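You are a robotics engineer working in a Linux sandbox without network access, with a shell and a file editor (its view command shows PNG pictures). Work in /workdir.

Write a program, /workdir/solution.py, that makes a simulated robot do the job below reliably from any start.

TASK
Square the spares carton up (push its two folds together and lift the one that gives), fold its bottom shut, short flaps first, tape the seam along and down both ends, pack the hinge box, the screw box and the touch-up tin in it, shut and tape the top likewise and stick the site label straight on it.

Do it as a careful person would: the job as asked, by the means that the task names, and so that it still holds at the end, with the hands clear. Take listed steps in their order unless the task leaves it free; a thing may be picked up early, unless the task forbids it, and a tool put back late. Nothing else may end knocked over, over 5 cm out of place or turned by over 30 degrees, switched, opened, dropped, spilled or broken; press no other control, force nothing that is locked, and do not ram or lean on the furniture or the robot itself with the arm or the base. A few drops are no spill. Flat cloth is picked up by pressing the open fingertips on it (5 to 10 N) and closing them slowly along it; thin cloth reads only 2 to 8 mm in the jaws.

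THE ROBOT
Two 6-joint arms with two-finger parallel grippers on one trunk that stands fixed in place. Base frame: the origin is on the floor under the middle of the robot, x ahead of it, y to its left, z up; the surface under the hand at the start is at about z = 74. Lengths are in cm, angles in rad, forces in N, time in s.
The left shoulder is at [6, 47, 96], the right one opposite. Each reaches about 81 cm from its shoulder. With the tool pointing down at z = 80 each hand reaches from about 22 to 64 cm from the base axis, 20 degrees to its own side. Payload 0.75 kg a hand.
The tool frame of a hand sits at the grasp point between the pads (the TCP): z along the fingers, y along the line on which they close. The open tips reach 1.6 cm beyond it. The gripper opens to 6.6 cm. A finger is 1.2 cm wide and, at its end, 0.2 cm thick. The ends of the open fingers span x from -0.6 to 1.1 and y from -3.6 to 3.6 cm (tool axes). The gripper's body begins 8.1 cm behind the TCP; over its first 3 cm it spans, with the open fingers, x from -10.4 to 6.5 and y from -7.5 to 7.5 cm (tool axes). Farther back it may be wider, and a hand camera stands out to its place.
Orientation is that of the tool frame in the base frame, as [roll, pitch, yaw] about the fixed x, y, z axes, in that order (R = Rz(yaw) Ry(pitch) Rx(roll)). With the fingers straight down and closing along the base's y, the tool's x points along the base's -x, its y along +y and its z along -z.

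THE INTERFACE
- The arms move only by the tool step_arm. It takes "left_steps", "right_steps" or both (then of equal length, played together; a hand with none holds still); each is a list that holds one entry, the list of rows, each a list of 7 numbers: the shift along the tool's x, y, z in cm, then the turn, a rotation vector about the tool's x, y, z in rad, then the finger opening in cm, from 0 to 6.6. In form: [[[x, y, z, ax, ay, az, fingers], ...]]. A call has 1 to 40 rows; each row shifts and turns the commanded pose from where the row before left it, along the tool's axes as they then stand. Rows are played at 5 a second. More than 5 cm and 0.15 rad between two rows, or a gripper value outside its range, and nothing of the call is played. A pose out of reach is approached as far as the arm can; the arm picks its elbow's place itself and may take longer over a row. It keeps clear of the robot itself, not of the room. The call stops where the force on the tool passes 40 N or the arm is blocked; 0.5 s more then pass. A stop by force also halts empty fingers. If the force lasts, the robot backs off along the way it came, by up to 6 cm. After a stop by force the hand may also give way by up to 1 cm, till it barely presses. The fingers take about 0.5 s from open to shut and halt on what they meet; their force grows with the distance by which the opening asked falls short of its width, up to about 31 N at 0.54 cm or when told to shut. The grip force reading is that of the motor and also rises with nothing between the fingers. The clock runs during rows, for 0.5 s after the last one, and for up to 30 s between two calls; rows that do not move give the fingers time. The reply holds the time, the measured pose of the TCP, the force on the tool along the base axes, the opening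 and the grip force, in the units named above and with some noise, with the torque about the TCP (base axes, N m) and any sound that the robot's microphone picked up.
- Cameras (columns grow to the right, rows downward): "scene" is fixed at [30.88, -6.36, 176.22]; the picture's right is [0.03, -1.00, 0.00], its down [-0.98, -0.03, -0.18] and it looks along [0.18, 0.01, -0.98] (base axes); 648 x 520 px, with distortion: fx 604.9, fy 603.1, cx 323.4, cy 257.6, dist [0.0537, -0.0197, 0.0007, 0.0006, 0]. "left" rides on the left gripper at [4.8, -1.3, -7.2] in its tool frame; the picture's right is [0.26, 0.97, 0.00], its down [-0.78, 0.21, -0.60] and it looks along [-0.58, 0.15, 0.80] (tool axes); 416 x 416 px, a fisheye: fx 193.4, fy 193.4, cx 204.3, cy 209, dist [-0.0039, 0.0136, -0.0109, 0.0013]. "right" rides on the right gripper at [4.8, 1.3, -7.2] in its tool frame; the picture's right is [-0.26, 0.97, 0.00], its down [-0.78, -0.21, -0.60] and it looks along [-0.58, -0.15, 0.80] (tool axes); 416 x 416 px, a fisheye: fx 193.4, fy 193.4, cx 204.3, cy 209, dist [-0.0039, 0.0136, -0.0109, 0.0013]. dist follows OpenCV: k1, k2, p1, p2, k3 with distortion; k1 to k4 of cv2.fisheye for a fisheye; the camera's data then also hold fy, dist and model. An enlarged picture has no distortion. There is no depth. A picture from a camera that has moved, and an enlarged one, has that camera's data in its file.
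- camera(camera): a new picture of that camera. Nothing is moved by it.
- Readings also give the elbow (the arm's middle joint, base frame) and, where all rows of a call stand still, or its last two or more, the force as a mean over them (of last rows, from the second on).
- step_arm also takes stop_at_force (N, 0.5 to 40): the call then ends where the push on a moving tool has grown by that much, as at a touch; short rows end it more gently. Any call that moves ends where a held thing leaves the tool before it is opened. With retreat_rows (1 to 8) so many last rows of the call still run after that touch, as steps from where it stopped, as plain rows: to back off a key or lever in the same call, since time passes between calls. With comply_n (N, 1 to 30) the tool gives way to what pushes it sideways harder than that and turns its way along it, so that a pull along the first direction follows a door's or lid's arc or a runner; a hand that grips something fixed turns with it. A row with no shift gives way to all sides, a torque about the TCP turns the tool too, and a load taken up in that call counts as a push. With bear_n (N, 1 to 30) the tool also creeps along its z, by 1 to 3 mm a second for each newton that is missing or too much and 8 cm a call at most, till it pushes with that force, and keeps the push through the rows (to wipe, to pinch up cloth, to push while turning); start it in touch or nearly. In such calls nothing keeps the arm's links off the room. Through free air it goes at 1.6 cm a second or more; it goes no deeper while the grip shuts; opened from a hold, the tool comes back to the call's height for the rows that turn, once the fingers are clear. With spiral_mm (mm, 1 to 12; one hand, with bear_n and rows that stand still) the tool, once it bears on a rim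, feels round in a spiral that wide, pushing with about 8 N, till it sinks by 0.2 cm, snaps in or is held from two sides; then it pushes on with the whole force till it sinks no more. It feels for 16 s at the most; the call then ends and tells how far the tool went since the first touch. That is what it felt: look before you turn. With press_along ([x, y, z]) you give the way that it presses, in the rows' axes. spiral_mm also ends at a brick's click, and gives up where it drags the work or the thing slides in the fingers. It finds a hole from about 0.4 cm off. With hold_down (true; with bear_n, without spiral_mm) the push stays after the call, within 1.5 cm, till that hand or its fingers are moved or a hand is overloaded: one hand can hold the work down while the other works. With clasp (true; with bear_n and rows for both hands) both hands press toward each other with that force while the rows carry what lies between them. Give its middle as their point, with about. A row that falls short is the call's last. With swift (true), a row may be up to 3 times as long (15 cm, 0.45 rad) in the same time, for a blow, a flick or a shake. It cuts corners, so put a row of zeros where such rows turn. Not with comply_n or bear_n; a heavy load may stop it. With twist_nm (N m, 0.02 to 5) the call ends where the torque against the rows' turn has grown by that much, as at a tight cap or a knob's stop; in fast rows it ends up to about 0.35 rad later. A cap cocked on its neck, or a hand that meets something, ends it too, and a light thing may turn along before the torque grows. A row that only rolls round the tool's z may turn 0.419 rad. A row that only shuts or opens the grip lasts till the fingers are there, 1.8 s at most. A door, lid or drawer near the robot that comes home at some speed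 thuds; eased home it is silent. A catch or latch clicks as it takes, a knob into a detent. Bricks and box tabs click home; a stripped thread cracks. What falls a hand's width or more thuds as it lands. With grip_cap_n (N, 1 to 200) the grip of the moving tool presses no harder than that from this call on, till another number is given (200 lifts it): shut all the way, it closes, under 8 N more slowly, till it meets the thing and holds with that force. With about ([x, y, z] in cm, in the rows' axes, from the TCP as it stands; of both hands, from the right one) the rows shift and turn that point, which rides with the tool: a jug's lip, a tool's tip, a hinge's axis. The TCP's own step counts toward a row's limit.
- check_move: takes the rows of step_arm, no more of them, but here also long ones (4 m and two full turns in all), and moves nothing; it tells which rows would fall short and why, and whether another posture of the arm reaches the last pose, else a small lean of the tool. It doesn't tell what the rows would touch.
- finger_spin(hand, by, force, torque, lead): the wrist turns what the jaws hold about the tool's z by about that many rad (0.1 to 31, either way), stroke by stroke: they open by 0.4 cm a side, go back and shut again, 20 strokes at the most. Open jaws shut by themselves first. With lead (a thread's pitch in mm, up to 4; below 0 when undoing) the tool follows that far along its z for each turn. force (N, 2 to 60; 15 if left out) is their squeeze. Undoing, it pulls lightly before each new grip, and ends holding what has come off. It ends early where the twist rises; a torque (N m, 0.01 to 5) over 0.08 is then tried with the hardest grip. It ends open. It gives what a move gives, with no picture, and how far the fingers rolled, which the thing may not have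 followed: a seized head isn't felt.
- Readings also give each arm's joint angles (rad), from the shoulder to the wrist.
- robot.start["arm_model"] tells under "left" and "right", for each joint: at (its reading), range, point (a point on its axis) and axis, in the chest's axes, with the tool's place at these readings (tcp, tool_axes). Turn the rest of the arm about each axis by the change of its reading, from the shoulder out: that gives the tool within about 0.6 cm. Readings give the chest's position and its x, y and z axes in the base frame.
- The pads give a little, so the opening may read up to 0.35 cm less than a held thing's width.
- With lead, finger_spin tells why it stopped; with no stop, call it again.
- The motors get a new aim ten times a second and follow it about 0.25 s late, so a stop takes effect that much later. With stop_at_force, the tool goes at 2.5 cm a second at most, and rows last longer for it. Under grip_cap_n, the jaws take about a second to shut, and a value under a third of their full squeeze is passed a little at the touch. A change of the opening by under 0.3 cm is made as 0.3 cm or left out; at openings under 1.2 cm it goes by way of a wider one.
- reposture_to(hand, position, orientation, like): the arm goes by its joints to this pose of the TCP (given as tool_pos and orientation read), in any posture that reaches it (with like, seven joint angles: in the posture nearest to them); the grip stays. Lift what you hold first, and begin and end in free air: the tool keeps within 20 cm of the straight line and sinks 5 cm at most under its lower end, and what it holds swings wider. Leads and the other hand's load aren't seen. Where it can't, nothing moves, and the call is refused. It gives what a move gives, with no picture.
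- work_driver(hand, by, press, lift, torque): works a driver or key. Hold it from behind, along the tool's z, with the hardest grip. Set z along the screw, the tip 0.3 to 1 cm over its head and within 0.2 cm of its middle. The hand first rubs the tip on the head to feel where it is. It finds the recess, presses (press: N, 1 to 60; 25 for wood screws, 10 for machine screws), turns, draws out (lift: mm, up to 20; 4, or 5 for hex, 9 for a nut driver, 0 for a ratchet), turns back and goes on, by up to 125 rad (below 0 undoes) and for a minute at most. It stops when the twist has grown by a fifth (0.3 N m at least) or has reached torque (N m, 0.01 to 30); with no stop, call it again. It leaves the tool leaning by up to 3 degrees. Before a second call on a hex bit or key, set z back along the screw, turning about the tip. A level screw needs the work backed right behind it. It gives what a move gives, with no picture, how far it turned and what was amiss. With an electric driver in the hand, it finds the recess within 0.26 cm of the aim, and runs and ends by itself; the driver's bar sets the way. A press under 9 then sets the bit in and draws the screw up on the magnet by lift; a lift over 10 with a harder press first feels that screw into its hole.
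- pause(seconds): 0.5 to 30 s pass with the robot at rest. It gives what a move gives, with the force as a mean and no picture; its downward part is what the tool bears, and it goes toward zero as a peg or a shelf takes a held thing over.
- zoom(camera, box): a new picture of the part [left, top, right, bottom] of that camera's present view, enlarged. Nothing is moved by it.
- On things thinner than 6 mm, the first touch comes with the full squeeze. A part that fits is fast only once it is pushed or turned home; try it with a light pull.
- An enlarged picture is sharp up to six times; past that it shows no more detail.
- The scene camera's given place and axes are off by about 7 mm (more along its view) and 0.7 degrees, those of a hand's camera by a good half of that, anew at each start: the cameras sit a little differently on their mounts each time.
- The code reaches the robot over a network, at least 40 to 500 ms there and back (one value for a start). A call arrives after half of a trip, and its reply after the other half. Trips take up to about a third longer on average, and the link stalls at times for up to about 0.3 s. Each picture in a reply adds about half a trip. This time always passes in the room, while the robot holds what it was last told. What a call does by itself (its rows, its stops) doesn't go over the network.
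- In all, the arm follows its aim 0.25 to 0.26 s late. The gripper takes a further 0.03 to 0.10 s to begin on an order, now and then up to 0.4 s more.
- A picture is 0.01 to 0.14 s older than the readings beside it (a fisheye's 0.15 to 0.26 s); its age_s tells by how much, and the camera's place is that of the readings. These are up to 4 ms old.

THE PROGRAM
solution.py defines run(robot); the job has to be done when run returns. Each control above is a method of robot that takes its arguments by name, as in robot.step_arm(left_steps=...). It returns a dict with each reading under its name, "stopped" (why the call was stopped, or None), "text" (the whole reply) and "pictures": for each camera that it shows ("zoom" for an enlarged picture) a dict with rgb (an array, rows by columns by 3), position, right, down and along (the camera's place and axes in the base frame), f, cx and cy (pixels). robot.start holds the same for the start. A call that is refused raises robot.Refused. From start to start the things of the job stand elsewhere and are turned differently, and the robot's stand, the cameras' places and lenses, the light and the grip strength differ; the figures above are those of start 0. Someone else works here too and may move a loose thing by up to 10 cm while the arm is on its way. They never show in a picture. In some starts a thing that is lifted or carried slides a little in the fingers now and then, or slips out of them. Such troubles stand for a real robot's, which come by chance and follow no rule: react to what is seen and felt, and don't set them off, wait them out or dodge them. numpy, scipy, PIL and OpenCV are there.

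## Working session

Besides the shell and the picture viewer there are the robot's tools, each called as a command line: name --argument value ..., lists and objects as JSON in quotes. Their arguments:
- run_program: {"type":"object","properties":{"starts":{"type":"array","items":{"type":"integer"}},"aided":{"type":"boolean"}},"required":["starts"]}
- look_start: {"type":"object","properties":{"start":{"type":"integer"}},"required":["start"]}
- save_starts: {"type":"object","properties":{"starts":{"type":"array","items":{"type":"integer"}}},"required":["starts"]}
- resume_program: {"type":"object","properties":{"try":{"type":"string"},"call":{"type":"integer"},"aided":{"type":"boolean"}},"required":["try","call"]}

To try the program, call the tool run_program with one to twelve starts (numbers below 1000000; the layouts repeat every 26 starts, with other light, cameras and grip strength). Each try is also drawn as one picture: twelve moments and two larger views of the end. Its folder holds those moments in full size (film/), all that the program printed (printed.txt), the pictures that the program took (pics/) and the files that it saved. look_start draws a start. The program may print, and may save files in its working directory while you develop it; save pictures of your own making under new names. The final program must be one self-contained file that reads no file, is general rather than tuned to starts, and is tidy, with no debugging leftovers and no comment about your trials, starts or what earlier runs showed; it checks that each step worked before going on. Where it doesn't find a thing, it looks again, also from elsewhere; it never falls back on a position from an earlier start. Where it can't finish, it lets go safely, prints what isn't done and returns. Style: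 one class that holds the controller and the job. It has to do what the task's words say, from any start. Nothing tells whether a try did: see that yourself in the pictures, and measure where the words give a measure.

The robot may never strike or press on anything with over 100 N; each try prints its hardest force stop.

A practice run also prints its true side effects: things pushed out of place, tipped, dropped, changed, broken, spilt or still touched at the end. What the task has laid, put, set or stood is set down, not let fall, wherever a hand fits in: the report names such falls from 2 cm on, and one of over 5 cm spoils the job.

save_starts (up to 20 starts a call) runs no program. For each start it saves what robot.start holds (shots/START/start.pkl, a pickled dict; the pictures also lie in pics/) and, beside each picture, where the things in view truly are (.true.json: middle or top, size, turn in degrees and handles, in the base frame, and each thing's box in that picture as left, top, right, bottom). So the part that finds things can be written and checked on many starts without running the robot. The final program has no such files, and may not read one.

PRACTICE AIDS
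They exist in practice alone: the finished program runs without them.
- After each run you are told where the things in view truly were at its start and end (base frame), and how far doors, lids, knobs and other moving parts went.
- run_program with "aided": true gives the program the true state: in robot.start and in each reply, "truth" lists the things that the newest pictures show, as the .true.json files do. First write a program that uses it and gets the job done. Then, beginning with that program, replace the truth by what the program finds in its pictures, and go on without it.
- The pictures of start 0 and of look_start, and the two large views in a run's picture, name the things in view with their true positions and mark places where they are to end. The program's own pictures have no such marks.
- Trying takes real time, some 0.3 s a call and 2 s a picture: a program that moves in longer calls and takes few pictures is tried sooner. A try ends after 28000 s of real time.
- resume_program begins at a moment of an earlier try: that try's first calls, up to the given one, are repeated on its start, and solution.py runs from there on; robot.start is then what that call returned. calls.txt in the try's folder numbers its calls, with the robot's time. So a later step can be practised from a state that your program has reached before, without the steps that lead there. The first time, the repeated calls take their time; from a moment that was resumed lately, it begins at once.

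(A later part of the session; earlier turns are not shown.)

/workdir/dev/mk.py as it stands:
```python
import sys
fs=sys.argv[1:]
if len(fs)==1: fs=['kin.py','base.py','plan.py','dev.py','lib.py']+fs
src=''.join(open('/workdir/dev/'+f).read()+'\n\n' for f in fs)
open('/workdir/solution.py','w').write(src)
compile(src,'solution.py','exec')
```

```bash
cd /workdir/src; cat 25_scripts.py
```

```text
# ---------------------------------------------------------------- the moves
#
# A script is a list of steps. A step holds the arguments of Packer.move. With 'free' its hand finds its own way
# to the pose; 'passes' gives points that the work passes through, 'rests' those on which it comes to stand;
# 'holding' names the hands that must then have card in their jaws, 'sound' what must be heard.

REMARKS = ('passes', 'rests', 'holding', 'sound', 'settle', 'feel')
ROLLER = np.array([14.1, -5.2, 3.1])
GUN_BALLS = np.array([(3.65, 0.9, 2.9, 6), (10.5, -2.5, 2.9, 2.9), (14.1, -5.2, 1.5, 1.4), (14.1, -5.2, 4.7, 1.4), (-13.5, -1.75, 2.8, 1.9)])
DEEPEST = {'inverted': 135, 'upright': 127}  # how far the short flaps can be bent in
PLACES = {'hinge box': (-6.7, -17), 'screw box': (6.7, 17), 'tin': (0, 0)}  # where along the seam each is packed, and the hand's roll there
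PITCH = 19  # the lean at which the hand's cameras fit between the long flaps
FLAP_OF = {'left': 0, 'right': 1}  # the short flap next to each hand while the seam runs across


def both(make, *values):
    """The poses of both hands for each of the values."""
    return {hand: [make(hand, value) for value in values] for hand in HANDS}


def unloaded(*hands):
    return {hand: np.zeros(3) for hand in hands}


def opened(width, hands=HANDS):
    return {hand: width for hand in hands}


def pinching(frame, along, out, lean, side=1):
    """The hand with a flap between its pads, leaning along the crease."""
    return frame @ pose([along, 0, out], axes(-Z * cos(lean) - X * sin(lean), side * X))


def nudging(rim, i, angle, along=0, lean=45, swing=0, out=6.5):
    """The hand with its fingertips on the outside of a flap."""
    R = wall(rim, i)[:3, :3] @ Rz(swing) @ axes(Y * sin(lean) - Z * cos(lean), -Y)
    return tip_at(app(flap(rim, i, angle), [along, -0.2, out]), R, (0.6 * np.clip((angle + lean - 90) / 20, -1, 1), 0, 1.6))


def at_fold(spot, hand, across, up, lean, corner=-0.6, facing=1):
    """The hand beside the lying carton, leaning away from it, with a corner of its fingertips at this place."""
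    inward = -SIDE[hand] * Y
    R = axes(inward * sin(lean) - Z * cos(lean), facing * inward)
    return placed(spot) @ tip_at([-1.5, across, up], R, (facing * corner, 0, 1.6))


def flat_points(spot):
    return hull(lying([*spot[:3], 2]), 8.6, -18.8, 2)


def dragging(start, end):
    """Presses on the flat carton and draws it along."""
    def pressing(spot, up):
        return tip_at(app(placed(spot), [-2, -11, up]), axes(unit([0.2, 0.15, -1]), -X))
    return [dict(right=pressing(start, 6), jaws={'right': 6.6}, free=True),
            dict(right=[pressing(start, 1.3)] * 2, push={'right': [0 * Z, -12 * Z]}, speed=6),
            dict(right=pressing(end, 1.3), speed=6, passes=flat_points(end)),
            dict(right=[pressing(end, 1.3), pressing(end, 6)], push=unloaded('right'))]


def landing(hands, jaw):
    """Sets both hands' fingertips on the table, to feel its height; hands gives their poses at a height."""
    return [dict(left=hands('left', 6), jaws={'left': jaw}, free=True), dict(right=hands('right', 6), jaws={'right': jaw}, free=True),
            dict(both(hands, 1), speed=8, settle=HANDS),
            dict(both(hands, 0), push=dict.fromkeys(HANDS, -12 * Z), speed=3, wait=1, feel=HANDS)]


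def shifting(start, end, lean=20, facing=1):
    """Takes the flat carton by its two folds and slides it; lean and facing are the left hand's."""
    def beside(hand, spot, away, up):
        style = (lean, -0.6, facing) if hand == 'left' else (3, -0.6, -1)
        return at_fold(spot, hand, -8.5 + SIDE[hand] * (21.6 + away), up, *style)
    way = np.linspace(start[:3], end[:3], 4)
    return landing(lambda hand, up: beside(hand, start, 1.2, up), 5) + [
        dict(both(lambda hand, up: beside(hand, start, 1.2, up), 1), push=unloaded(*HANDS), speed=5),
        dict(both(lambda hand, away: beside(hand, start, away, 0.2), 1, 0), speed=4),
        dict(push={hand: -4 * SIDE[hand] * Rz(start[2])[:, 1] for hand in HANDS}),
        dict(both(lambda hand, spot: beside(hand, spot, 0, 0.2), *way), speed=7, passes=np.vstack([flat_points(s) for s in way])),
        dict(push=unloaded(*HANDS)),
        dict(both(lambda hand, up: beside(hand, end, 1.5, up), 0.7, 7))]


def arc(spot, angle, radius, press=0.0, lean=28):
    """The right hand on the short wall next to it, as that wall stands at this angle."""
    return at_fold(spot, 'right', -12 - radius * cos(angle) + press * sin(angle), 0.4 + radius * sin(angle) + press * cos(angle), lean, 0.6)


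def squeezing(spot, height, force):
    """Pushes the flat carton's folds together, each at the height of its crease."""
    def right(across, up):
        return at_fold(spot, 'right', across, up, 28, 0.6)
    across = Rz(spot[2])[:, 1]
    return landing(lambda hand, up: at_fold(spot, hand, *((13.6, up, 20) if hand == 'left' else (-31, up, 28))), 4) + [
        dict(right=right(-29.8, height + 0.9), push={'left': -16 * Z, 'right': 0 * Z}, speed=4),
        dict(right=right(-29.6, height + 0.2), speed=3, settle=['right']),
        dict(right=[right(-29.5, height), right(-28.4, height)], speed=2, passes=flat_points(spot)),
        dict(push={'left': -16 * Z - 0.4 * force * across, 'right': force * across}, wait=1)]


def levering(spot):
    """Lifts the right fold while it is still pushed."""
    across = Rz(spot[2])[:, 1]
    return [dict(right=arc(spot, 7, 16.5), speed=3),
            dict(right=[arc(spot, angle, 16.5) for angle in (13, 24, 35)], speed=4,
                 push={'left': [-14 * Z - 0.4 * force * across for force in (10, 6, 4)], 'right': [force * across for force in (10, 6, 4)]})]


def lowering(spot):
    """Lays the lifted fold down again."""
    return [dict(right=[arc(spot, angle, 16.4) for angle in (24, 13, 3)], push={'left': -8 * Z}, speed=5),
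            dict(push=unloaded(*HANDS)),
            dict(left=[at_fold(spot, 'left', 14.5, up, 20) for up in (1, 7)], right=[at_fold(spot, 'right', -31, up, 28) for up in (2, 7)])]


def raising(spot):
    """Swings the right fold up and far beyond square, as the card springs back."""
    return [dict(left=at_fold(spot, 'left', 13.6, -0.1, 40), right=arc(spot, 45, 16.4, -0.2), push={'left': -8 * Z, 'right': 0 * Z}, speed=5),
            dict(right=[arc(spot, angle, 16.4, -0.3) for angle in (60, 75, 90)], speed=6),
            dict(push=unloaded('left')),
            dict(left=[at_fold(spot, 'left', 15.5, 1, 40), at_fold(spot, 'left', 30, 19, 30)]),
            dict(right=[arc(spot, angle, 16.7, 0.2 * (angle > 120)) for angle in range(100, 141, 10)], speed=7,
                 passes=np.vstack([hull(lying([*spot[:3], angle]), 8.6, -18.8, angle) for angle in (110, 135)])),
            dict(right=[arc(spot, angle, 15, 0.6, 28 if angle > 110 else 45) for angle in range(135, 59, -15)], speed=8),
            dict(right=shifted(arc(spot, 60, 18, -2, 45), 8 * Z))]


def standing_up(spot, turn, end):
    """Pinches the short bottom flaps of the lying carton and stands it on its top flaps; turn is where it turns (x, y, lift)."""
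    def hands(hand, rim, angle, out=6, lean=38):
        return pinching(flap(rim, FLAP_OF[hand], angle, 93), 2.5 * SIDE[hand], out, -lean * SIDE[hand], SIDE[hand])

    def first(hand, away):
        place = app(flap(lying(spot), FLAP_OF[hand], 0, spot[3]), [2.5 * SIDE[hand], 0, 6])
        return back(pose(place, hands(hand, square, 0)[:3, :3]), away) @ pose(R=Ry(2.5 * away))

    def turned(angle):
        x, y, yaw = np.array([turn[0], turn[1], end[2] - 90]) + max(0, 1 - angle / 45) * (middle - [turn[0], turn[1], end[2] - 90])
        height = TABLE + 2 + 13.7 * sin(angle) + 8.9 * cos(angle) + turn[2] * sin(angle)
        return pose([x, y, height], Rz(yaw) @ Ry(angle)) @ pose(-5.1 * X, np.column_stack([Y, -Z, -X]))

    middle = np.r_[app(lying(spot), -5.1 * Z)[:2], spot[2]]
    square, down = lying([*middle, 90]), placed(end, RIM['inverted'] + 0.1)
    way = [turned(angle) for angle in range(15, 91, 15)] + [shifted(down, 1.2 * Z)]
    return [dict(left=first('left', 6), jaws={'left': 3.5}, free=True), dict(right=first('right', 6), jaws={'right': 3.5}, free=True),
            dict(both(first, 0), speed=6),
            dict(jaws=opened(0), wait=3, grip_cap_n=200, holding=HANDS),
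            dict(both(lambda hand, rim: hands(hand, rim, -10), turned(0)), speed=5),
            dict(both(lambda hand, rim: hands(hand, rim, -20), *way), speed=10, passes=np.vstack([hull(rim, 8.6, -18.8) for rim in way])),
            dict(both(lambda hand, angle: hands(hand, down, angle), -20, -5), speed=4, rests=hull(down, 0, 0)),
            dict(jaws=opened(4), wait=3),
            dict(both(lambda hand, out: hands(hand, down, -5, out, 22), 11.5))]


def squaring(spot):
    """All that is done to the carton where it lies."""
    return squeezing(spot, 0.9, 17) + levering(spot) + raising(spot) + standing_up(np.r_[spot, 76], (38, -2, 0), (40, -2, 90))[:3]


def creasing(state, spot):
    """Bends both short flaps in so far that they stay nearly shut; it takes the pads' grip to keep the tube from shearing."""
    def hands(hand, angle):
        side, pitch = SIDE[hand], np.interp(angle, (70, 115), (0, PITCH))
        R = wall(rim, FLAP_OF[hand], spot[3])[:3, :3] @ Rx(np.interp(angle, (0, 90), (12, 20)))
        return tip_at(app(flap(rim, FLAP_OF[hand], angle, spot[3]), [-1.4 * side * pitch / PITCH, -0.2, 6.8]),
                      R @ axes(-side * X * sin(pitch) - Z * cos(pitch), side * X), (0, 2 * side, 1.6))

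    def bending(angles):
        return {hand: [flap(rim, FLAP_OF[hand], angle)[:3, 1] * np.interp(angle, (first, 20, 135), (0, 3, 8)) for angle in angles] for hand in HANDS}
    rim, first = placed(spot, RIM[state]), min(5, *np.r_[spot, 0, 0][4:6]) - 13
    down, up = np.linspace(first, DEEPEST[state], 11), np.linspace(DEEPEST[state] - 15, 50, 5)
    return [dict(left=back(hands('left', first), 6), jaws={'left': 4}, free=True), dict(right=back(hands('right', first), 6), jaws={'right': 4}, free=True),
            dict(both(hands, *down), push=bending(down), speed=10),
            dict(both(hands, *up), push=bending([70, 20, first]), speed=10),
            dict(both(lambda hand, away: back(hands(hand, 50), away), 7))]


def carrying(state, start, end, lift):
    """Moves the carton by its upright long flaps."""
    def hands(hand, spot, up=0.0, away=0):
        return back(pinching(flap(placed(spot, RIM[state] + up), 2 + (hand == 'left'), 0), 4, 6.5, 35 if hand == 'left' else 10), away)
    way, bottom = np.linspace(start[:3], end[:3], 5), TABLE - RIM[state]
    return [dict(left=hands('left', start, 0, 6), jaws={'left': 4}, free=True), dict(right=hands('right', start, 0, 6), jaws={'right': 4}, free=True),
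            dict(both(hands, start), speed=8),
            dict(jaws=opened(0), wait=3, grip_cap_n=200, holding=HANDS),
            dict(both(lambda hand, spot: hands(hand, spot, lift), *way), speed=10,
                 passes=np.vstack([hull(placed(spot, RIM[state]), 8.6, bottom) for spot in way[1:]])),
            dict(both(lambda hand, spot: hands(hand, spot, 0.1), end), speed=4, rests=hull(placed(end), 0, 0)),
            dict(jaws=opened(3.5), wait=3),
            dict(both(lambda hand, away: hands(hand, end, 0, away), 6))]


def tucking(rim, rest):
    """The right hand's spread fingers hold both short flaps down while the left hand folds the left long flap over them."""
    def pinch(angle):
        return pinching(flap(rim, 3, angle), 9.5, 6.3, 65)

    def wedge(up):
        return rim @ tip_at([0, 1.5, up], axes(-Z, Y))
    flare = (8.95 - 8.6 * sin(rest)) / math.tan(math.radians(21))
    return [dict(left=back(pinch(0), 6), jaws={'left': 4}, free=True), dict(right=wedge(10), jaws={'right': 3.5}, free=True),
            dict(left=pinch(0), speed=8),
            dict(jaws={'left': 0}, wait=3, grip_cap_n=200, holding=['left']),
            dict(right=wedge(8.6 * cos(rest) - 0.4 - flare), speed=8),
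            dict(jaws={'right': 6.6}, wait=4),
            dict(right=wedge(-flare - 0.9), speed=3),
            dict(left=[pinch(angle) for angle in (10, 20, 30, 40)], push={'left': -5 * Z}, speed=5),
            dict(jaws={'right': 3}, push={'left': -2.5 * Z}, wait=2),
            dict(right=wedge(11), speed=10),
            dict(right=nudging(rim, 2, -25, 1, out=9), jaws={'right': 0}, free=True),
            dict(left=[pinch(angle) for angle in (50, 60, 71)], push={'left': -2.5 * Z}, speed=6),
            dict(left=[pinch(angle) for angle in (55, 40)], push=unloaded('left'), speed=6),
            dict(jaws={'left': 3}, wait=3),
            dict(left=back(pinch(40), 6))]


def closing(rim):
    """Folds both long flaps down and leaves the left hand's spread fingers holding them."""
    def left(*angles):
        return [nudging(rim, 3, angle, swing=35) for angle in angles]

    def right(*angles):
        return [nudging(rim, 2, angle, 1) for angle in angles]

    def straddle(angle):
        return tip_at(app(flap(rim, 3, angle), [5, -0.3, 6.3]) + 2.45 * across, rim[:3, :3] @ axes(-X - Z, -Z), (0.6, 0, 1.6))
    across = rim[:3, 1]
    return [dict(left=left(-5)[0], jaws={'left': 0}, free=True), dict(right=right(-25)[0], jaws={'right': 0}, free=True),
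            dict(left=left(15, 30, 45, 60, 75, 90), right=right(-20, -10, -3, 3, 5, 5), speed=6),
            dict(push={'left': -22 * Z}),
            dict(right=right(20, 35, 50, 65, 80, 90), speed=6,
                 push={'right': [-a * across - b * Z for a, b in ((6, 2), (6, 4), (5, 6), (3, 8), (1, 9), (0, 18))],
                       'left': [a * across - 22 * Z for a in (3, 3, 3, 2, 0, 0)]}),
            dict(left=left(75, 60, 35, 15), push=unloaded('left'), speed=8),
            dict(left=[shifted(left(15)[0], 4 * Z), shifted(straddle(30), 6 * Z), straddle(30)], jaws={'left': 4.6}),
            dict(left=[straddle(angle) for angle in (50, 65, 80, 90)], speed=6,
                 push={'left': [a * across - b * Z for a, b in ((1, 1), (2, 4), (1, 8), (0, 12))]}),
            dict(right=back(right(90)[0], 8), push={'right': 0 * Z, 'left': -26 * Z})]


def taping(rim, grip):
    """Rolls the gun up the far end, along the seam and down the near end; the left hand keeps the carton still."""
    def rolling(*marks):
        poses = [rim @ tip_at([e, 0, z], axes(Y, -X * cos(slope) - Z * sin(slope)), ROLLER) @ grip for e, z, slope, _ in marks]
        return dict(right=poses, push={'right': [rim[:3, :3] @ mark[3] for mark in marks]}, speed=4)
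    hold = nudging(rim, 3, 90, 3, swing=10, out=2)
    return [dict(right=rolling((-16, -6.3, 99, 0 * X))['right'], free=True, load=gun_load(grip)),
            dict(rolling((-13.6, -6.3, 99, 0 * X), (-13.5, -6.3, 99, 7.5 * X), (-13.5, -4.3, 99, 7.5 * X)), sound='rip'),
            dict(rolling((-13.5, 0, 96, 7.5 * X)), sound='rip'),
            rolling((-13.8, 0, 96, 0 * X), (-13.8, 2.3, 94, 0 * X), (-11.6, 2.5, 90, 0 * X)),
            dict(rolling((-11.6, 1.5, 90, -5 * Z), (-4, 1.5, 84, -5 * Z)), sound='rip'),
            dict(push=unloaded('left')),
            dict(left=shifted(hold, 4 * Z), jaws={'left': 0}, free=True), dict(left=hold, speed=8),
            dict(push={'left': -24 * Z}),
            dict(rolling((4, 1.5, 65, -5 * Z), (12, 1.5, 42, -5 * Z)), sound='rip'),
            rolling((12.4, 1.8, 41, 0 * Z), (14.5, 1.8, 37, 0 * Z), (14.8, -0.3, 34, 0 * Z)),
            dict(rolling((13.5, -0.3, 34, -7.5 * X), (13.5, -6.2, 39, -7.5 * X)), sound='rip'),
            dict(rolling((13.8, -6.2, 39, 0 * X), (16, -5.5, 45, 0 * X), (21, -3, 52, 0 * X)), sound='snap'),
            dict(right=rolling((19, 3, 60, 0 * X))['right']),
            dict(push=unloaded('left')), dict(left=back(hold, 7))]


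def gun_grip(pitch=16, turn=0):
    """The hand on the gun's handle, in the gun's frame; aslant, the pads hold it more firmly."""
    return pose([min(0, pitch) / 18 - 3.8, -1.75, 2.5], Rz(turn) @ Rx(180) @ Ry(pitch))


def gripping(T):
    return [dict(right=shifted(T, 10 * Z), jaws={'right': 5.5}, free=True), dict(right=[shifted(T, 5 * Z), T], speed=8),
            dict(jaws={'right': 0}, wait=3, grip_cap_n=200)]


def gun_load(grip):
    held = inv(grip)
    return {'balls': carried(held, GUN_BALLS), 'point': app(held, ROLLER), 'weight': 3.5, 'middle': app(held, [2, 0, 2.9])}


def taking(name, spot, hold, draw):
    """The left hand takes one of the goods with this hold and lifts it, after drawing it aside."""
    T = placed(spot) @ hold
    box = np.array(list(itertools.product(np.linspace(-0.5, 0.5, 5), (-0.5, 0.5), (0.5, 1)))) * GOODS[name]
    return [dict(left=shifted(T, 9 * Z), jaws={'left': 6.6}, free=True),
            dict(left=[shifted(T, 4 * Z), T], speed=8),
            dict(jaws={'left': 0}, wait=6, grip_cap_n=15),
            dict(left=[shifted(T, draw + 0.6 * Z), shifted(T, draw + 8 * Z)], speed=10, passes=app(placed(spot), box) + draw + 2 * Z)]


def goods_hold(along, turn, pitch):
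    return pose(R=Rz(turn)) @ pose([along, 0, 2.4], axes(X * sin(pitch) - Z * cos(pitch), -X))


def goods_load(name, hold):
    length, width, height = GOODS[name]
    balls = np.array([(x, 0, height / 2, 0.58 * width) for x in np.linspace(width - length, length - width, 3) / 2])
    return dict(NO_LOAD, balls=carried(inv(hold), balls), weight=1.5)


def setting_down(way, width):
    """The left hand lowers what it holds through these poses, lets go and goes back the same way."""
    return [dict(left=way[0], free=True), dict(left=way[1:-1], speed=10), dict(left=way[-1], speed=4),
            dict(jaws={'left': width + 1.1}, wait=3),
            dict(left=[back(way[-1], 3), *way[-3::-1]], speed=10)]


def parking(name, spot, hold):
    return setting_down([placed(spot, TABLE + up) @ hold for up in (8, 5, 2, 0.15)], GOODS[name][1])


def packing(name, spot, height=2.4):
    """Lowers one of the goods, held at this height over its bottom, between the upright flaps."""
    def hand(share, up):
        along, roll = np.multiply(PLACES[name], share)
        place = [along, -1.4, up + height * cos(roll) + GOODS[name][1] / 2 * abs(sin(roll))]
        return placed(spot, TABLE + 1) @ pose(place, Ry(-roll) @ Rz(-90) @ axes(X * sin(PITCH) - Z * cos(PITCH), -X))
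    return setting_down([hand(0, 20), hand(0.3, 12), hand(0.9, 6), hand(1, 2), hand(1, 0)], GOODS[name][1])


def peeling(spot, turn):
    """The left hand takes the label by the end that overhangs its feeder and draws it off."""
    def hand(away, up, short=0):
        return back(placed(spot, LABEL_HEIGHT) @ pose([-5.7 - away, 0, 0.5 + up], Rz(turn) @ axes(X * cos(20) - Z * sin(20), Y)), short)
    return [dict(left=hand(0, 0, 7), jaws={'left': 3}, free=True), dict(left=hand(0, 0), speed=5),
            dict(jaws={'left': 0}, wait=3, grip_cap_n=200),
            dict(left=[hand(2, 0.3), hand(5, 0.8), hand(9, 2), hand(12, 5), hand(12, 14)], speed=6)]


def clasping(hand, pivot, roll, slope, away=0.0):
    """The hand against a long wall of the shut carton, which is rolled about the line between the hands."""
    inward = SIDE[hand] * Y
    return pivot @ pose(R=Ry(roll)) @ tip_at(-inward * (8.9 + away + 0.6 * abs(sin(slope))), axes(inward * cos(slope) - Z * sin(slope), Z))


def sliding(start, end):
    """Slides the shut, inverted carton between both hands."""
    def hands(hand, spot, away=0):
        return clasping(hand, placed(spot, RIM['inverted'] - 6), 0, 35, away)
    way = np.linspace(start[:3], end[:3], 3)
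    return [dict(left=hands('left', start, 3), jaws={'left': 5.5}, free=True), dict(right=hands('right', start, 3), jaws={'right': 5.5}, free=True),
            dict(both(hands, start), speed=5),
            dict(push={hand: 4 * SIDE[hand] * Rz(start[2])[:, 1] for hand in HANDS}),
            dict(both(hands, *way), speed=5, passes=hull(placed(end), 18.8, 0), rests=hull(placed(end), 0, 0)),
            dict(push=unloaded(*HANDS)),
            dict(both(lambda hand, away: hands(hand, end, away), 3))]


def flipping(start, end):
    """Clasps the inverted carton by its long walls and turns it over in the air."""
    def rolled(hand, roll, height=94.0, away=0):
        return clasping(hand, placed(end, height), roll, 8 * cos(roll), away)
    pivot, rolls = placed(start, RIM['inverted'] - 7), range(0, 181, 15)
    swept = [hull(placed(end, 94) @ pose(R=Ry(roll)) @ pose(7 * Z), 0, -18.8) for roll in rolls[::2]]
    return [dict(left=clasping('left', pivot, 0, 8, 2.5), jaws={'left': 5.5}, free=True),
            dict(right=clasping('right', pivot, 0, 8, 2.5), jaws={'right': 5.5}, free=True),
            dict(both(lambda hand, away: clasping(hand, pivot, 0, 8, away), 0), speed=5),
            dict(push={hand: 9 * SIDE[hand] * pivot[:3, 1] for hand in HANDS}),
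            dict(both(lambda hand, up: clasping(hand, shifted(pivot, up * Z), 0, 8), 3.3), speed=8),
            dict(both(rolled, *rolls), speed=10, passes=np.vstack(swept)),
            dict(both(lambda hand, height: rolled(hand, 180, height), 84, 81.2), speed=6, rests=hull(placed(end), 0, 0), passes=hull(placed(end), 19, 0)),
            dict(push=unloaded(*HANDS)),
            dict(both(lambda hand, away: rolled(hand, 180, 82, away), 3), speed=6)]


def labelling(rim):
    """Lays the label, which hangs from the left hand, on the lid, and presses it down with the right."""
    def lay(e, z):
        return rim @ pose([e, -4.2, z], axes(-X * cos(20) - Z * sin(20), -Y))

    def dab(e, z):
        return rim @ tip_at([e, -4.3, z], axes(-Z * cos(25) - Y * sin(25), Y))

    def press(e):
        return [dict(right=dab(e, 2), speed=8), dict(right=[dab(e, 0.2)] * 2, push={'right': [0 * Z, -8 * Z]}, speed=3, wait=1)]

    def lift(e):
        return [dict(right=dab(e, 2), push=unloaded('right'), speed=5)]
    return [dict(left=lay(3.9, 11), free=True), dict(left=lay(3.9, 7), speed=6),
            dict(left=[lay(3.9, 5.5), lay(4.9, 3.5), lay(5.5, 1.2)], speed=3),
            dict(right=dab(-4, 6), jaws={'right': 0}, free=True),
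            *press(-4), *lift(-4), *press(-1.5), *lift(-1.5), *press(1),
            dict(left=lay(5.5, 1.8), jaws={'left': 1.4}, wait=2),
            dict(left=lay(9, 1.8), speed=2), dict(left=[lay(11, 3), lay(11, 8)], speed=6),
            *lift(1), *press(4.2), *lift(4.2), dict(right=dab(4.2, 8))]
```

```bash
cd /workdir/src; cat 40_motion.py 45_planning.py
```

```text
class Packer:
    """Drives the two soft arms in true space, looks at the work and does the job."""

    def __init__(self, robot):
        self.robot, self.now = robot, robot.start
        self.errors = {'left': np.zeros(18), 'right': np.zeros(18), 'scene': np.zeros(6)}
        self.q = {h: self.joints(h) for h in HANDS}
        self.sent = {h: pose(self.reading(h)[:3, 3], DOWN) for h in HANDS}
        self.jaw = {h: 6.6 for h in HANDS}
        self.trail = {h: np.zeros(6) for h in HANDS}
        self.push = {h: np.zeros(3) for h in HANDS}
        self.load = {h: NO_LOAD for h in HANDS}
        self.obstacles = dict(STAND)
        self.grey, self.spots, self.stations = {}, {}, {}
        self.edges, self.zone, self.grip_on_gun = None, np.zeros((0, 4)), None
        self.heard = ''

    # ------------------------------------------------------------ readings

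    def call(self, name, **arguments):
        try:
            reply = getattr(self.robot, name)(**arguments)
        except self.robot.Refused as refusal:
            raise RuntimeError(f'{name} was refused: {refusal}')
        if 'left_tool_pos' in reply:
            self.now = reply
        self.heard += ''.join(line for line in reply['text'].split('\n') if 'heard' in line)
        return reply

    def reading(self, hand):
        return pose(self.now[hand + '_tool_pos'], Rotation.from_euler('xyz', self.now[hand + '_orientation']).as_matrix())

    def motors(self, hand):
        rough = np.delete(self.now[hand + '_joint angles'], 2)
        return ik_near(hand, self.reading(hand), rough)[0] if abs(rough[4]) > 0.1 and rough[2] > 0.3 else rough

    def joints(self, hand):
        return self.motors(hand) + self.errors[hand][:6]

    def place(self, hand, q):
        return footing(hand, self.errors[hand]) @ fk(hand, q)

    def tool(self, hand):
        return self.place(hand, self.joints(hand))

    def aim(self, hand):
        return self.place(hand, self.q[hand])

    def width(self, hand):
        return self.now[hand + '_gripper_width']

    # ------------------------------------------------------------ moving

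    def room(self, hand, q):
        """How far the nearest joint is from its stop."""
        motors = q - self.errors[hand][:6]
        return min((motors - LIMITS[:, 0]).min(), (LIMITS[:, 1] - motors).min())

    def posture(self, hand, T, flipped=False, near=None):
        T = inv(footing(hand, self.errors[hand])) @ T
        q, spare = ik(hand, T, flipped) if near is None else ik_near(hand, T, near)
        if spare < 0.3 or self.room(hand, q) < 0.03:
            raise RuntimeError(f'the {hand} hand cannot reach {T[:3, 3].round()}')
        return q

    def rows(self, keys, pushes, speed):
        """For each hand, rows of joint angles and push that run through its key poses (straight) or key postures."""
        paths = {h: [np.r_[self.q[h], self.push[h]]] for h in keys}
        for i in range(max(map(len, keys.values()))):
            count, excess = 1, 2
            while excess > 1.001:
                parts, excess = {}, 0
                for h in keys:
                    goal, q, push = keys[h][min(i, len(keys[h]) - 1)], paths[h][-1][:6], paths[h][-1][6:]
                    qs = [q]
                    for t in np.arange(1, count + 1) / count:
                        qs.append(q + (goal - q) * t if goal.ndim == 1 else self.posture(h, blend(self.place(h, q), goal, t), near=qs[-1]))
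                    final = fk(h, qs[-1])[:3, :3].T @ pushes[h][min(i, len(pushes[h]) - 1)] if h in pushes else push
                    parts[h] = np.hstack([qs, np.linspace(push, final, count + 1)])[1:]
                    excess = max(excess, norm(final - push) / count / 2.5)
                    for a, b in zip(qs, qs[1:]):
                        step, turn = apart(fk(h, a), fk(h, b))
                        excess = max(excess, step / min(speed / 5, 3.8), turn / min(speed / 60, 0.115), np.abs(b - a).max() / 0.2)
                if count > 300:
                    raise RuntimeError('a path runs through a singular posture')
                count = max(count + 1, math.ceil(count * excess))
            for h in keys:
                paths[h] += list(parts[h])
        return paths

    def order(self, hand, row, change):
        """The pose to ask for so that the soft arm comes to rest at the row's joint angles with the row's push."""
        q, load = row[:6], self.load[hand]
        self.trail[hand] = np.clip(self.trail[hand] + change[:6] / 0.003, -1, 1)
        down = TRAIL_DOWN + np.eye(6)[1] * 0.028 * max(0.0, math.sin(q[1] + CRANK + 0.1))
        friction = self.trail[hand] * np.where(self.trail[hand] > 0, TRAIL_UP, down)
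        bend = give(hand, q, row[6:], load['point']) + give(hand, q, load['weight'] * fk(hand, q)[2, :3], load['middle'])
        return fk(hand, q - self.errors[hand][:6] + bend + friction)

    def move(self, left=None, right=None, speed=18.0, jaws=None, push=None, wait=0, **options):
        """Moves through poses or postures; push gives the force that each hand is to exert at each of them."""
        keys = {h: [k] if isinstance(k, np.ndarray) else list(k) for h, k in zip(HANDS, (left, right)) if k is not None}
        pushes = {h: np.atleast_2d(force) for h, force in (push or {}).items()}
        for h in [*(jaws or {}), *pushes]:
            keys.setdefault(h, [self.q[h]])
        paths = {h: path + path[-1:] * wait for h, path in self.rows(keys, pushes, speed).items()}
        self.jaw.update(jaws or {})
        total = min(map(len, paths.values())) - 1
        for first in range(0, total, 40):
            last = min(total, first + 40)
            orders, steps = {h: [self.sent[h]] for h in paths}, {h + '_steps': [[]] for h in paths}
            for (h, path), i in itertools.product(paths.items(), range(first, last)):
                A, B = orders[h][-1], self.order(h, path[i + 1], path[i + 1] - path[i])
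                step, turn = apart(A, B)
                orders[h].append(blend(A, B, 1 / max(1, step / 4.95, turn / 0.149)))
                D = inv(A) @ orders[h][-1]
                steps[h + '_steps'][0].append(np.r_[D[:3, 3], rotvec(D[:3, :3]), self.jaw[h]].tolist())
            reply = self.call('step_arm', **steps, **options)
            if reply['stopped'] or 'out of reach' in reply['text']:
                self.catch_up(reply['text'], orders)
                raise RuntimeError('a move ended early: ' + (reply['stopped'] or 'out of reach'))
            for h, path in paths.items():
                self.sent[h], self.q[h], self.push[h] = orders[h][-1], path[last][:6], path[last][6:]

    def catch_up(self, text, orders):
        """Finds out where the commands stand after a call that ended early."""
        for h in HANDS:
            here = self.reading(h)
            if 'now the measured one' in text:
                self.sent[h] = here
            elif h in orders:
                way = [blend(A, B, t) for A, B in zip(orders[h], orders[h][1:]) for t in np.linspace(0, 1, 11)]
                self.sent[h] = min(way, key=lambda T: np.dot(apart(T, here), (1, 3)))
            else:
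                continue
            self.q[h], self.push[h] = self.joints(h), np.zeros(3)

    def grip(self, hands, width, **options):
        self.move(jaws={h: width for h in hands}, wait=3, **options)

    def relax(self, *hands):
        self.move(push={h: np.zeros(3) for h in hands})

    def settle(self, *hands):
        """In free air: takes what the hands are off their aim out of the moves that follow."""
        for h in hands:
            self.sent[h] = self.reading(h) @ inv(fk(h, self.q[h] - self.errors[h][:6])) @ self.sent[h]

    def reposture(self, hand, q):
        """Goes by the joints, as a wrist has to in order to flip over."""
        motors = q - self.errors[hand][:6]
        T = fk(hand, motors)
        reply = self.call('reposture_to', hand=hand, position=T[:3, 3].tolist(), like=np.insert(motors, 2, 0).tolist(),
                          orientation=Rotation.from_matrix(T[:3, :3]).as_euler('xyz').tolist())
        if reply['stopped']:
            self.catch_up(reply['text'], {hand: [self.reading(hand)] * 2})
            raise RuntimeError('a move ended early: ' + reply['stopped'])
        self.sent[hand], self.q[hand] = T, q

    # ------------------------------------------------------------ finding a free way

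    def balls(self, hand, q, jaw=None, load=None):
        T, elbow, wrist = links(hand, q)
        own = np.vstack([hand_balls(hand, self.jaw[hand] if jaw is None else jaw), (load or self.load[hand])['balls']])
        forearm = np.column_stack([np.linspace(wrist, elbow, 8), np.full(8, 3.6)])
        return carried(footing(hand, self.errors[hand]), np.vstack([carried(T, own), forearm]))

    def route(self, hand, goal, jaw, margin=2.5):
        """Postures up to the goal that keep clear of everything known, less so only near a tight start or end."""
        start, other = self.q[hand], self.balls(OTHER[hand], self.q[OTHER[hand]])
        low, high = LIMITS.T + self.errors[hand][:6] + [[0.1], [-0.1]]
        (low if goal[4] > 0 else high)[4] = math.copysign(0.25, goal[4])

        def body(q):
            return self.balls(hand, q, jaw)

        def distances(balls):
            return np.array([gap_between(balls, other)] + [gap(balls, o) for o in self.obstacles.values()])

        ends = [(body(q), distances(body(q)) - 0.25) for q in (start, goal)]

        def free(q):
            balls = body(q)
            need = np.min([slack + 0.2 * norm((balls - end)[:, :3]).max() for end, slack in ends], axis=0)
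            return np.all(distances(balls) >= np.minimum(need, margin))

        def clear(a, b):
            count = math.ceil((norm((body(a) - body(b))[:, :3]).max() + 5 * np.abs(a - b).max()) / 1.5) + 1
            return all(free(a + (b - a) * i / count) for i in sorted(range(1, count + 1), key=lambda i: i * 0.618 % 1))

        def tree(q):
            T = fk(hand, q)
            ways = [[q]]
            for step in (-4 * T[:3, 2], -8 * T[:3, 2], 6 * Z, 12 * Z, 22 * Z, 8 * Z - 5 * T[:3, 2],
                         8 * unit(shoulder(hand) - T[:3, 3]) - 8 * T[:3, 2]):
                out, spare = ik_near(hand, shifted(T, step), q)
                if spare > 1 and np.all(out > low) and np.all(out < high) and clear(q, out):
                    ways.append([q, out])
            return ways

        def shortcut(way):
            if len(way) == 1:
                return []
            i = next(i for i in range(len(way) - 1, 0, -1) if i == 1 or clear(way[0], way[i]))
            return [way[i]] + shortcut(way[i:])

        if clear(start, goal):
            return [goal]
        trees, random = (tree(start), tree(goal)), np.random.default_rng(0)
        for a, b in sorted(itertools.product(*trees), key=lambda pair: np.abs(pair[0][-1] - pair[1][-1]) @ SWEEP):
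            if clear(a[-1], b[-1]):
                return shortcut(a + b[::-1])
        for i in range(1500):
            aim = np.clip(start + random.random() * (goal - start) + random.normal(0, 0.25 + i / 1500, 6), low, high)
            way = min(trees[i % 2], key=lambda w: np.abs(w[-1] - aim) @ SWEEP)
            new = way[-1] + (aim - way[-1]) * min(1, 25 / (np.abs(way[-1] - aim) @ SWEEP))
            if clear(way[-1], new):
                trees[i % 2].append(way + [new])
                for rest in sorted(trees[1 - i % 2], key=lambda w: np.abs(w[-1] - new) @ SWEEP)[:2]:
                    if clear(new, rest[-1]):
                        return shortcut((way + [new] + rest[::-1])[::-1 if i % 2 else 1])
        raise RuntimeError(f'no free way for the {hand} hand')

    def travel(self, hand, goal, jaw=None, **options):
        """Goes through free air to a pose or posture, round all that is known."""
        goal = goal if goal.ndim == 1 else self.posture(hand, goal)
        jaw = self.jaw[hand] if jaw is None else jaw
        if goal[4] * self.q[hand][4] < 0:
            roll, bend = (goal + self.q[hand])[[3, 5]] / 2, 0.3 * np.sign(goal[4])
            self.travel(hand, np.array([0.35, -0.6, 2.1, roll[0], -bend, roll[1]]), jaw)
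            self.reposture(hand, np.array([0.35, -0.6, 2.1, roll[0], bend, roll[1]]))
        self.move(**{hand: self.route(hand, goal, max(jaw, self.jaw[hand]))}, jaws={hand: jaw}, wait=1, **options)
        self.settle(hand)


    # ------------------------------------------------------------ planning

    def trace(self, script):
        """Follows a script on paper: the postures for its free steps, what each pose has to spare (cm) and the balls that it sweeps."""
        postures, spares, swept = {}, [], []
        for hand in HANDS:
            runs, jaw, load = [], self.jaw[hand], self.load[hand]
            for number, step in enumerate(script):
                jaw, poses = step.get('jaws', {}).get(hand, jaw), step.get(hand, [])
                for T in [poses] if isinstance(poses, np.ndarray) else poses:
                    load = step.get('load', load)
                    if step.get('free') or not runs:
                        runs.append((number, []))
                    runs[-1][1].append((inv(footing(hand, self.errors[hand])) @ T, jaw, load))
            for number, run in runs:
                qs, spare = self.chain(hand, [T for T, _, _ in run], 0)
                if min(spare) < 1:
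                    qs, spare = max((qs, spare), self.chain(hand, [T for T, _, _ in run], 1), key=lambda option: np.minimum(option[1], 1).sum())
                postures[number], spares = qs[0], spares + spare
                swept += [self.balls(hand, q, jaw, load) for q, (_, jaw, load) in zip(qs, run)]
        for points in (step['passes'] for step in script if 'passes' in step):
            swept.append(np.column_stack([points, np.zeros(len(points))]))
        return postures, spares, swept

    def chain(self, hand, poses, flipped):
        qs, spare = [ik(hand, poses[0], flipped)[0]], []
        for T in poses:
            q, reach = ik_near(hand, T, qs[-1])
            qs.append(q)
            spare.append(min(reach + 0.3, 25 * self.room(hand, q), (-20 if flipped else 20) * q[4] - 3))
        return qs[1:], spare

    def margins(self, script, names):
        """All that a script has to spare: in reach, from these obstacles and on the table's top."""
        _, spares, swept = self.trace(script)
        starts, balls = np.cumsum([0] + [len(b) for b in swept[:-1]]), np.vstack(swept)
        clear = np.min([gaps(balls, self.obstacles[name]) for name in names if name in self.obstacles], axis=0)
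        support = [step['rests'][:, 0].min() - self.edges[0] + 3.5 for step in script if 'rests' in step]
        return np.r_[spares, np.minimum.reduceat(clear, starts), support]

    def arrange(self, script, usual):
        """The values (x, y, yaw, ...) near the usual ones that leave the script most room."""
        def values(x):
            return np.array(usual) + (x - 10) * np.array([2, 2, 4, 2, 2, 2])[:len(x)]

        def shortfalls(x):
            return np.r_[np.maximum(0, 2 - self.margins(script(values(x)), FIXED)) ** 1.5, 0.1 * (x - 10)]
        results = []
        for first in ((0, 0), (-2, -2), (0, -3), (-1, 2), (0, 4)):
            results.append(least_squares(shortfalls, 10 + np.pad(first, (0, len(usual) - 2)), diff_step=0.003, x_scale=0.1,
                                         xtol=0.003, ftol=0.02, max_nfev=12))
            if results[-1].fun.max() < 2.5:
                break
        return values(min(results, key=lambda result: result.cost).x)

    def choose(self, script, options, names):
        """The first of the options that leaves the script room enough, else the one that leaves most; and that room."""
        best = (None, -99)
        for option in options:
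            best = max(best, (option, self.margins(script(*option), names).min()), key=lambda pair: pair[1])
            if best[1] > 0.8:
                break
        return best

    def play(self, script):
        postures, spares, _ = self.trace(script)
        if min(spares, default=1) < 0.6:
            raise RuntimeError('the work is out of reach')
        table = dict.fromkeys(HANDS, 0 * Z)
        for number, step in enumerate(script):
            self.heard = ''
            if step.get('free'):
                hand = 'left' if 'left' in step else 'right'
                self.travel(hand, postures[number], step.get('jaws', {}).get(hand))
            else:
                self.move(**{key: [shifted(T, table[key]) for T in np.reshape(value, (-1, 4, 4))] if key in HANDS else value
                             for key, value in step.items() if key not in REMARKS})
            self.settle(*step.get('settle', ()))
            for hand in step.get('feel', ()):
                table[hand] = (self.tool(hand) - self.aim(hand))[2, 3] * Z
                if table[hand][2] > 0.4:
                    raise RuntimeError(f'the {hand} hand did not come down to the table')
            if any(not 0.05 < self.width(hand) < 0.9 for hand in step.get('holding', ())):
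                raise RuntimeError('a flap is not in the jaws')
            if step.get('sound', '') not in self.heard:
                raise RuntimeError('the tape did not ' + step['sound'])
```

```bash
cd /workdir/src; cat 60_job.py; cat x_job.py x_tape.py st.sh mk.py
```

```text
    # ------------------------------------------------------------ making room

    def plan(self):
        """Chooses where on this bench each part of the work is done."""
        def shutting(state, spot):
            rim = placed(spot, RIM[state])
            standing = dict(rests=hull(placed(spot), 0, 0), passes=hull(placed(spot), 18, 0))
            return tucking(rim, 68) + closing(rim) + taping(rim, gun_grip()) + [standing] + (labelling(rim) if state == 'upright' else [])

        def starting(state, spot):
            return creasing(state, np.r_[spot[:3], 90]) + carrying(state, spot, at['shut', state], 1.2)

        def filling(spot):
            return packing('hinge box', spot)[:3] + packing('screw box', spot)[:3]
        at = self.stations
        for name, script, usual in (
                (('shut', 'inverted'), lambda spot: shutting('inverted', spot), (42, -11, 160)),
                (('shut', 'upright'), lambda spot: shutting('upright', spot), (44, -10, 158)),
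                ('square', squaring, (44.5, np.clip(self.spots['flat'][1], -14, -6), 0)),
                (('crease', 'inverted'), lambda v: standing_up(np.r_[at['square'], 76], v[3:], v[:3])[4:] + starting('inverted', v), (39, -2, 90, 38, -2, 1)),
                ('flip', lambda spot: sliding(at['shut', 'inverted'], spot)[3:] + flipping(spot, spot), (40, -10, 180)),
                (('crease', 'upright'), lambda spot: carrying('upright', at['flip'], spot, 1.2) + filling(spot) + starting('upright', spot), (40, -2, 90))):
            at[name] = self.arrange(script, usual)
            self.reserve(script(at[name]))

    def reserve(self, script):
        """Adds what a script sweeps near the table to the zone that is kept free of the goods."""
        balls = np.vstack([self.zone, *self.trace(script)[2]])
        self.zone = balls[balls[:, 2] - balls[:, 3] < TABLE + 7]

    def make_room(self):
        """Sets aside the goods that lie in the way of the work."""
        def crowding():
            return [name for name in GOODS if name in self.obstacles and gap(self.zone, self.obstacles[name]) < 1.5]
        for _ in range(6):
            if not crowding():
                return
            name = max(crowding(), key=lambda name: min(1, self.best_hold(name, False)[1]))
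            hold = self.pick(name, False)
            spot = self.free_spot(name, hold)
            self.put(parking(name, spot, hold))
            self.note(name, spot)
            self.find(name, [self.look('left')], 5)
        raise RuntimeError('the goods are still in the way')

    def free_spot(self, name, hold):
        """A free spot, not far off, for the thing in the left hand."""
        def worth(spot):
            outline = app(placed(spot), ring)
            balls = np.column_stack([outline, np.zeros(len(outline))])
            room = min(outline[:, 0].min() - self.edges[0], self.edges[1] - outline[:, 1].max(), gap(self.zone, bulk(name, spot)) - 1.5,
                       *(gap(balls, self.obstacles[other]) - 2 for other in ('label', 'carton', *GOODS) if other in self.obstacles))
            return min(room, 2.5) - 0.02 * norm((spot - self.spots[name])[:2])
        ring = np.array(list(itertools.product((-0.5, 0, 0.5), (-0.5, 0.5), [0.5]))) * GOODS[name]
        spots = [np.array(spot) for spot in itertools.product(np.arange(self.edges[0] + 4, 62, 2), np.arange(self.edges[1] - 4.5, 12, -2), (0, 90))]
        options = [(spot + [0, 0, turn],) for spot in sorted(spots, key=worth, reverse=True)[:15] for turn in (0, 180)]
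        return self.choose(lambda spot: parking(name, spot, hold), options, self.obstacles.keys() - {'table'})[0][0]

    def best_hold(self, name, to_pack):
        """The hold on one of the goods and the way to lift it that keep clear of all else, and the room that they leave."""
        spot, length = self.spots[name], GOODS[name][0]
        away = -2.5 * Rz(self.spots['label'][2])[:, 0]
        turns = range(0, 360, 30) if name == 'tin' else (0, 180)
        turns = sorted(turns, key=lambda turn: abs(wrap(spot[2] + turn + 20)))
        alongs = np.array((0.5, 0.1, 1) if to_pack else (0, 1, -1)) * 0.35 * (length - 5)
        pitches = [PITCH] if to_pack else [0, PITCH, 35]
        options = [(goods_hold(along, turn, pitch), draw) for draw in (0 * away, away) for along in alongs for pitch in pitches for turn in turns]
        return self.choose(lambda hold, draw: taking(name, spot, hold, draw), options, self.obstacles.keys() - {'table', name})

    def hover(self, hand, name, script):
        """Brings a hand over a thing, following it if it has been moved, and gives the rest of the script for taking it."""
        for _ in range(4):
            before = self.spots[name]
            self.play(script()[:1])
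            if not self.find(name, [self.look(hand)]):
                self.withdraw(hand)
                self.locate(name)
            elif norm((self.spots[name] - before) * [1, 1, 0.1]) < 1.5:
                return script()[1:]
        raise RuntimeError(f'the {name} does not lie still')

    def pick(self, name, to_pack):
        """Takes one of the goods with the left hand; gives the hand's pose in the thing's frame."""
        def script():
            chosen[:] = self.best_hold(name, to_pack)[0]
            return taking(name, self.spots[name], *chosen)
        chosen = []
        *grasp, lift = self.hover('left', name, script)
        self.play(grasp)
        if abs(self.width('left') - GOODS[name][1] + 0.1) > 0.45:
            raise RuntimeError(f'the {name} is not in the jaws')
        hold = inv(placed(self.spots[name])) @ self.tool('left')
        del self.obstacles[name]
        self.load['left'] = goods_load(name, hold)
        self.play([lift])
        return hold

    def put(self, script):
        self.play(script[:3])
        self.load['left'] = NO_LOAD
        self.play(script[3:])

    # ------------------------------------------------------------ the job

    def bring_flat(self):
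        """Brings the flat carton to where both hands can square it."""
        station = self.stations['square']
        enough = min(1, self.margins(squaring(station), FIXED).min() - 0.7)
        for _ in range(6):
            spot = self.locate('flat')
            if self.margins(squaring(spot), FIXED).min() > enough or norm((spot - station) * [1, 1, 0.3]) < 1.2:
                return
            style = self.choose(lambda *style: shifting(spot, station, *style), itertools.product((20, 35, 8), (1, -1)), FIXED)[0]
            goal, script = station, shifting(spot, station, *style)
            if min(self.trace(script)[1]) < 0.8 or self.margins(script, ('label', 'gun')).min() < -1.4:
                goal = np.r_[self.arrange(lambda place: shifting(np.r_[place, spot[2]], station, *style), station[:2]), spot[2]]
                script = dragging(spot, goal)
            self.reserve(script)
            self.make_room()
            self.play(script)
            self.note('flat', goal)
            self.withdraw()
        raise RuntimeError('the flat carton does not follow the hands')

    def square_up(self):
        def span():
            return norm(app(self.tool('left'), [0.6, 0, 1.6]) - app(self.tool('right'), [0.6, 0, 1.6]))
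        for height, force in ((0.9, 16), (1.0, 18), (0.78, 20), (0.9, 22), (1.1, 18), (0.7, 22)):
            self.bring_flat()
            self.make_room()
            spot = self.locate('flat')
            self.play(squeezing(spot, height, force))
            shut = span()
            if shut > 39.5:
                self.play(levering(spot))
                if span() < shut - 0.9:
                    break
                self.play(lowering(spot)[:1])
            self.play(lowering(spot)[1:])
            self.withdraw()
        else:
            raise RuntimeError('the flat carton does not give')
        self.play(raising(spot))
        self.note('lying', np.r_[spot, 76])
        self.withdraw()
        if self.locate('lying')[3] < 55:
            raise RuntimeError('the carton did not stay open')

    def stand_up(self):
        station, spot = self.stations['crease', 'inverted'], self.spots['lying']
        turn = self.arrange(lambda turn: standing_up(spot, turn, station)[4:], station[3:])
        self.play(standing_up(spot, turn, station))
        self.note('inverted', np.r_[station[:3], 90, 0, 0, 0, 0])
        self.withdraw()
        self.locate('inverted')

    def carry(self, state, station):
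        spot = self.spots[state]
        self.play(carrying(state, spot, station, 1.2))
        self.note(state, np.r_[station[:3], spot[3:]])
        self.withdraw()
        self.locate(state)

    def fold_shorts(self, state):
        spot, rest = self.spots[state], 0.56 * (DEEPEST[state] - 9.5)
        self.play(creasing(state, spot))
        self.withdraw()
        self.locate(state, np.r_[spot[:4], rest, rest, spot[6:]])

    def fold_longs(self, state):
        spot = self.spots[state]
        self.play(tucking(placed(spot, RIM[state]), 0.56 * (DEEPEST[state] - 9.5)))
        spot = self.locate(state, np.r_[spot[:4], 82, 82, 0, 35])
        self.play(closing(placed(spot, RIM[state])))
        self.locate(state, np.r_[spot[:3], [90] * 5])

    def take_gun(self, rim):
        def script():
            def reaching(turn):
                return gripping(placed(self.spots['gun']) @ gun_grip(pitch, turn))
            return reaching(*self.choose(reaching, [(turn,) for turn in sorted(range(-15, 16, 3), key=abs)], ['plate'])[0])
        (pitch,), _ = self.choose(lambda pitch: taping(rim, gun_grip(pitch)), [(p,) for p in (20, 16, 25, -18, 12, 0)], FIXED[:3])
        self.play(self.hover('right', 'gun', script))
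        if not 1.6 < self.width('right') < 2.6:
            raise RuntimeError('the gun is not in the jaws')
        self.grip_on_gun = pose(app(inv(placed(self.spots['gun'])), self.tool('right')[:3, 3]), gun_grip(pitch)[:3, :3])
        taken = self.tool('right') @ inv(self.grip_on_gun)
        self.spots['gun'] = np.r_[taken[:2, 3], math.degrees(math.atan2(taken[1, 0], taken[0, 0]))]
        del self.obstacles['gun']
        self.load['right'] = gun_load(self.grip_on_gun)
        self.move(right=shifted(self.aim('right'), 14 * Z), speed=8)

    def lay_gun_down(self):
        T = placed(self.spots['gun']) @ self.grip_on_gun
        self.travel('right', shifted(T, 10 * Z))
        self.move(right=shifted(T, 0.3 * Z), speed=6)
        self.load['right'] = NO_LOAD
        self.move(right=T)
        self.grip(['right'], 5.5)
        self.move(right=shifted(T, 10 * Z))
        self.note('gun', self.spots['gun'])

    def tape(self, state):
        rim = placed(self.spots[state], RIM[state])
        self.take_gun(rim)
        self.play(taping(rim, self.grip_on_gun))
        self.lay_gun_down()
        self.withdraw()
        self.locate(state)

    def turn_over(self):
        station = self.stations['flip']
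        self.play(sliding(self.spots['inverted'], station))
        self.note('inverted', np.r_[station, [90] * 5])
        self.withdraw()
        self.play(flipping(self.locate('inverted'), station))
        self.note('upright', np.r_[station, 90, 0, 0, 0, 0])
        self.withdraw()
        self.locate('upright')

    def pack(self, name):
        hold = self.pick(name, True)
        self.put(packing(name, self.spots['upright'], hold[2, 3]))

    def stick_label(self):
        def script():
            turn = self.choose(lambda turn: peeling(self.spots['label'], turn), [(t,) for t in (0, -15, 15, -30, 30, -45)], ('plate', 'carton'))[0][0]
            return peeling(self.spots['label'], turn)
        self.locate('label')
        self.play(script())
        self.play(labelling(placed(self.spots['upright'], RIM['upright'])))
        self.withdraw()

STAGES = [('survey',), ('plan',), ('make_room',), ('square_up',), ('stand_up',), ('fold_shorts', 'inverted'), ('carry', 'inverted', 'shut'), ('fold_longs', 'inverted'),
          ('tape', 'inverted'), ('turn_over',), ('carry', 'upright', 'crease'), ('pack', 'hinge box'), ('pack', 'screw box'), ('pack', 'tin'),
          ('fold_shorts', 'upright'), ('carry', 'upright', 'shut'), ('fold_longs', 'upright'), ('tape', 'upright'), ('stick_label',)]


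def run(robot):
    import traceback
    b = Dev(robot, STATE)
    try:
        for name, *a in STAGES[FIRST:LAST]:
            if name == 'carry':
                log('#### carry', a); b.carry(a[0], b.stations[a[1], a[0]]); b.angles(); b.save('carry_' + '_'.join(a))
            else:
                b.stage_(name, *a)
            if name == 'plan': log(b.edges, b.stations)
    except Exception as e:
        log('FAILED', repr(e), [(t.name, t.lineno) for t in traceback.extract_tb(e.__traceback__)][1:])
        b.call('camera', camera='scene'); b.angles()


STATE, FIRST, LAST = '/workdir/runs/068_start26/fold_longs_inverted.pkl', 8, 19
def run(robot):
    b = Dev(robot, '/workdir/runs/069_start26/behind.pkl')
    rim = placed(b.spots['inverted'], RIM['inverted']); grip = b.grip_on_gun
    def go(e, z, slope, F, c=0, yaw=0):
        b.heard = ''
        T = rim @ tip_at([e, c, z], Rz(yaw) @ axes(Y, -X * cos(slope) - Z * sin(slope)), ROLLER) @ grip
        Packer.move(b, right=T, push={'right': rim[:3, :3] @ F}, speed=4)
        if F.any(): log(z, slope, F[0], yaw, app(inv(rim) @ b.tool('right') @ inv(grip), ROLLER).round(2), b.width('right'), b.heard)
        return b.heard
    for z, yaw in ((-5, 4), (-3, 9), (-1, -4)):
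        go(-14.5, z, 98, 0 * X, 0, yaw)
        for f in (1, 2, 3, 4, 5, 6, 7, 8):
            if go(-13.6, z, 98, f * X, 0, yaw): break
    b.call('camera', camera='right'); b.gun_truth()
#!/bin/bash
# st.sh RUN_DIR|- STATE_NAME FIRST LAST : build the dev program resuming from a saved state
cd /workdir/src; s=None; [ "$1" != - ] && s="'/workdir/runs/$1/$2.pkl'" && grep "^== $2 " ../runs/$1/log.txt
sed -i "s|^STATE, FIRST, LAST = .*|STATE, FIRST, LAST = $s, $3, $4|" x_job.py; python3 mk.py x_job.py
"""mk.py [x_file]: no argument builds the final program; with one, the development build."""
import sys,glob,os
os.chdir(os.path.dirname(os.path.abspath(__file__)))
fs=sorted(glob.glob('[1-8]*.py'))+(['dev_overlay.py',sys.argv[1]] if len(sys.argv)>1 else ['90_run.py'])
src=''.join(open(f).read() for f in fs)
compile(src,'solution.py','exec'); open('/workdir/solution.py','w').write(src)
```

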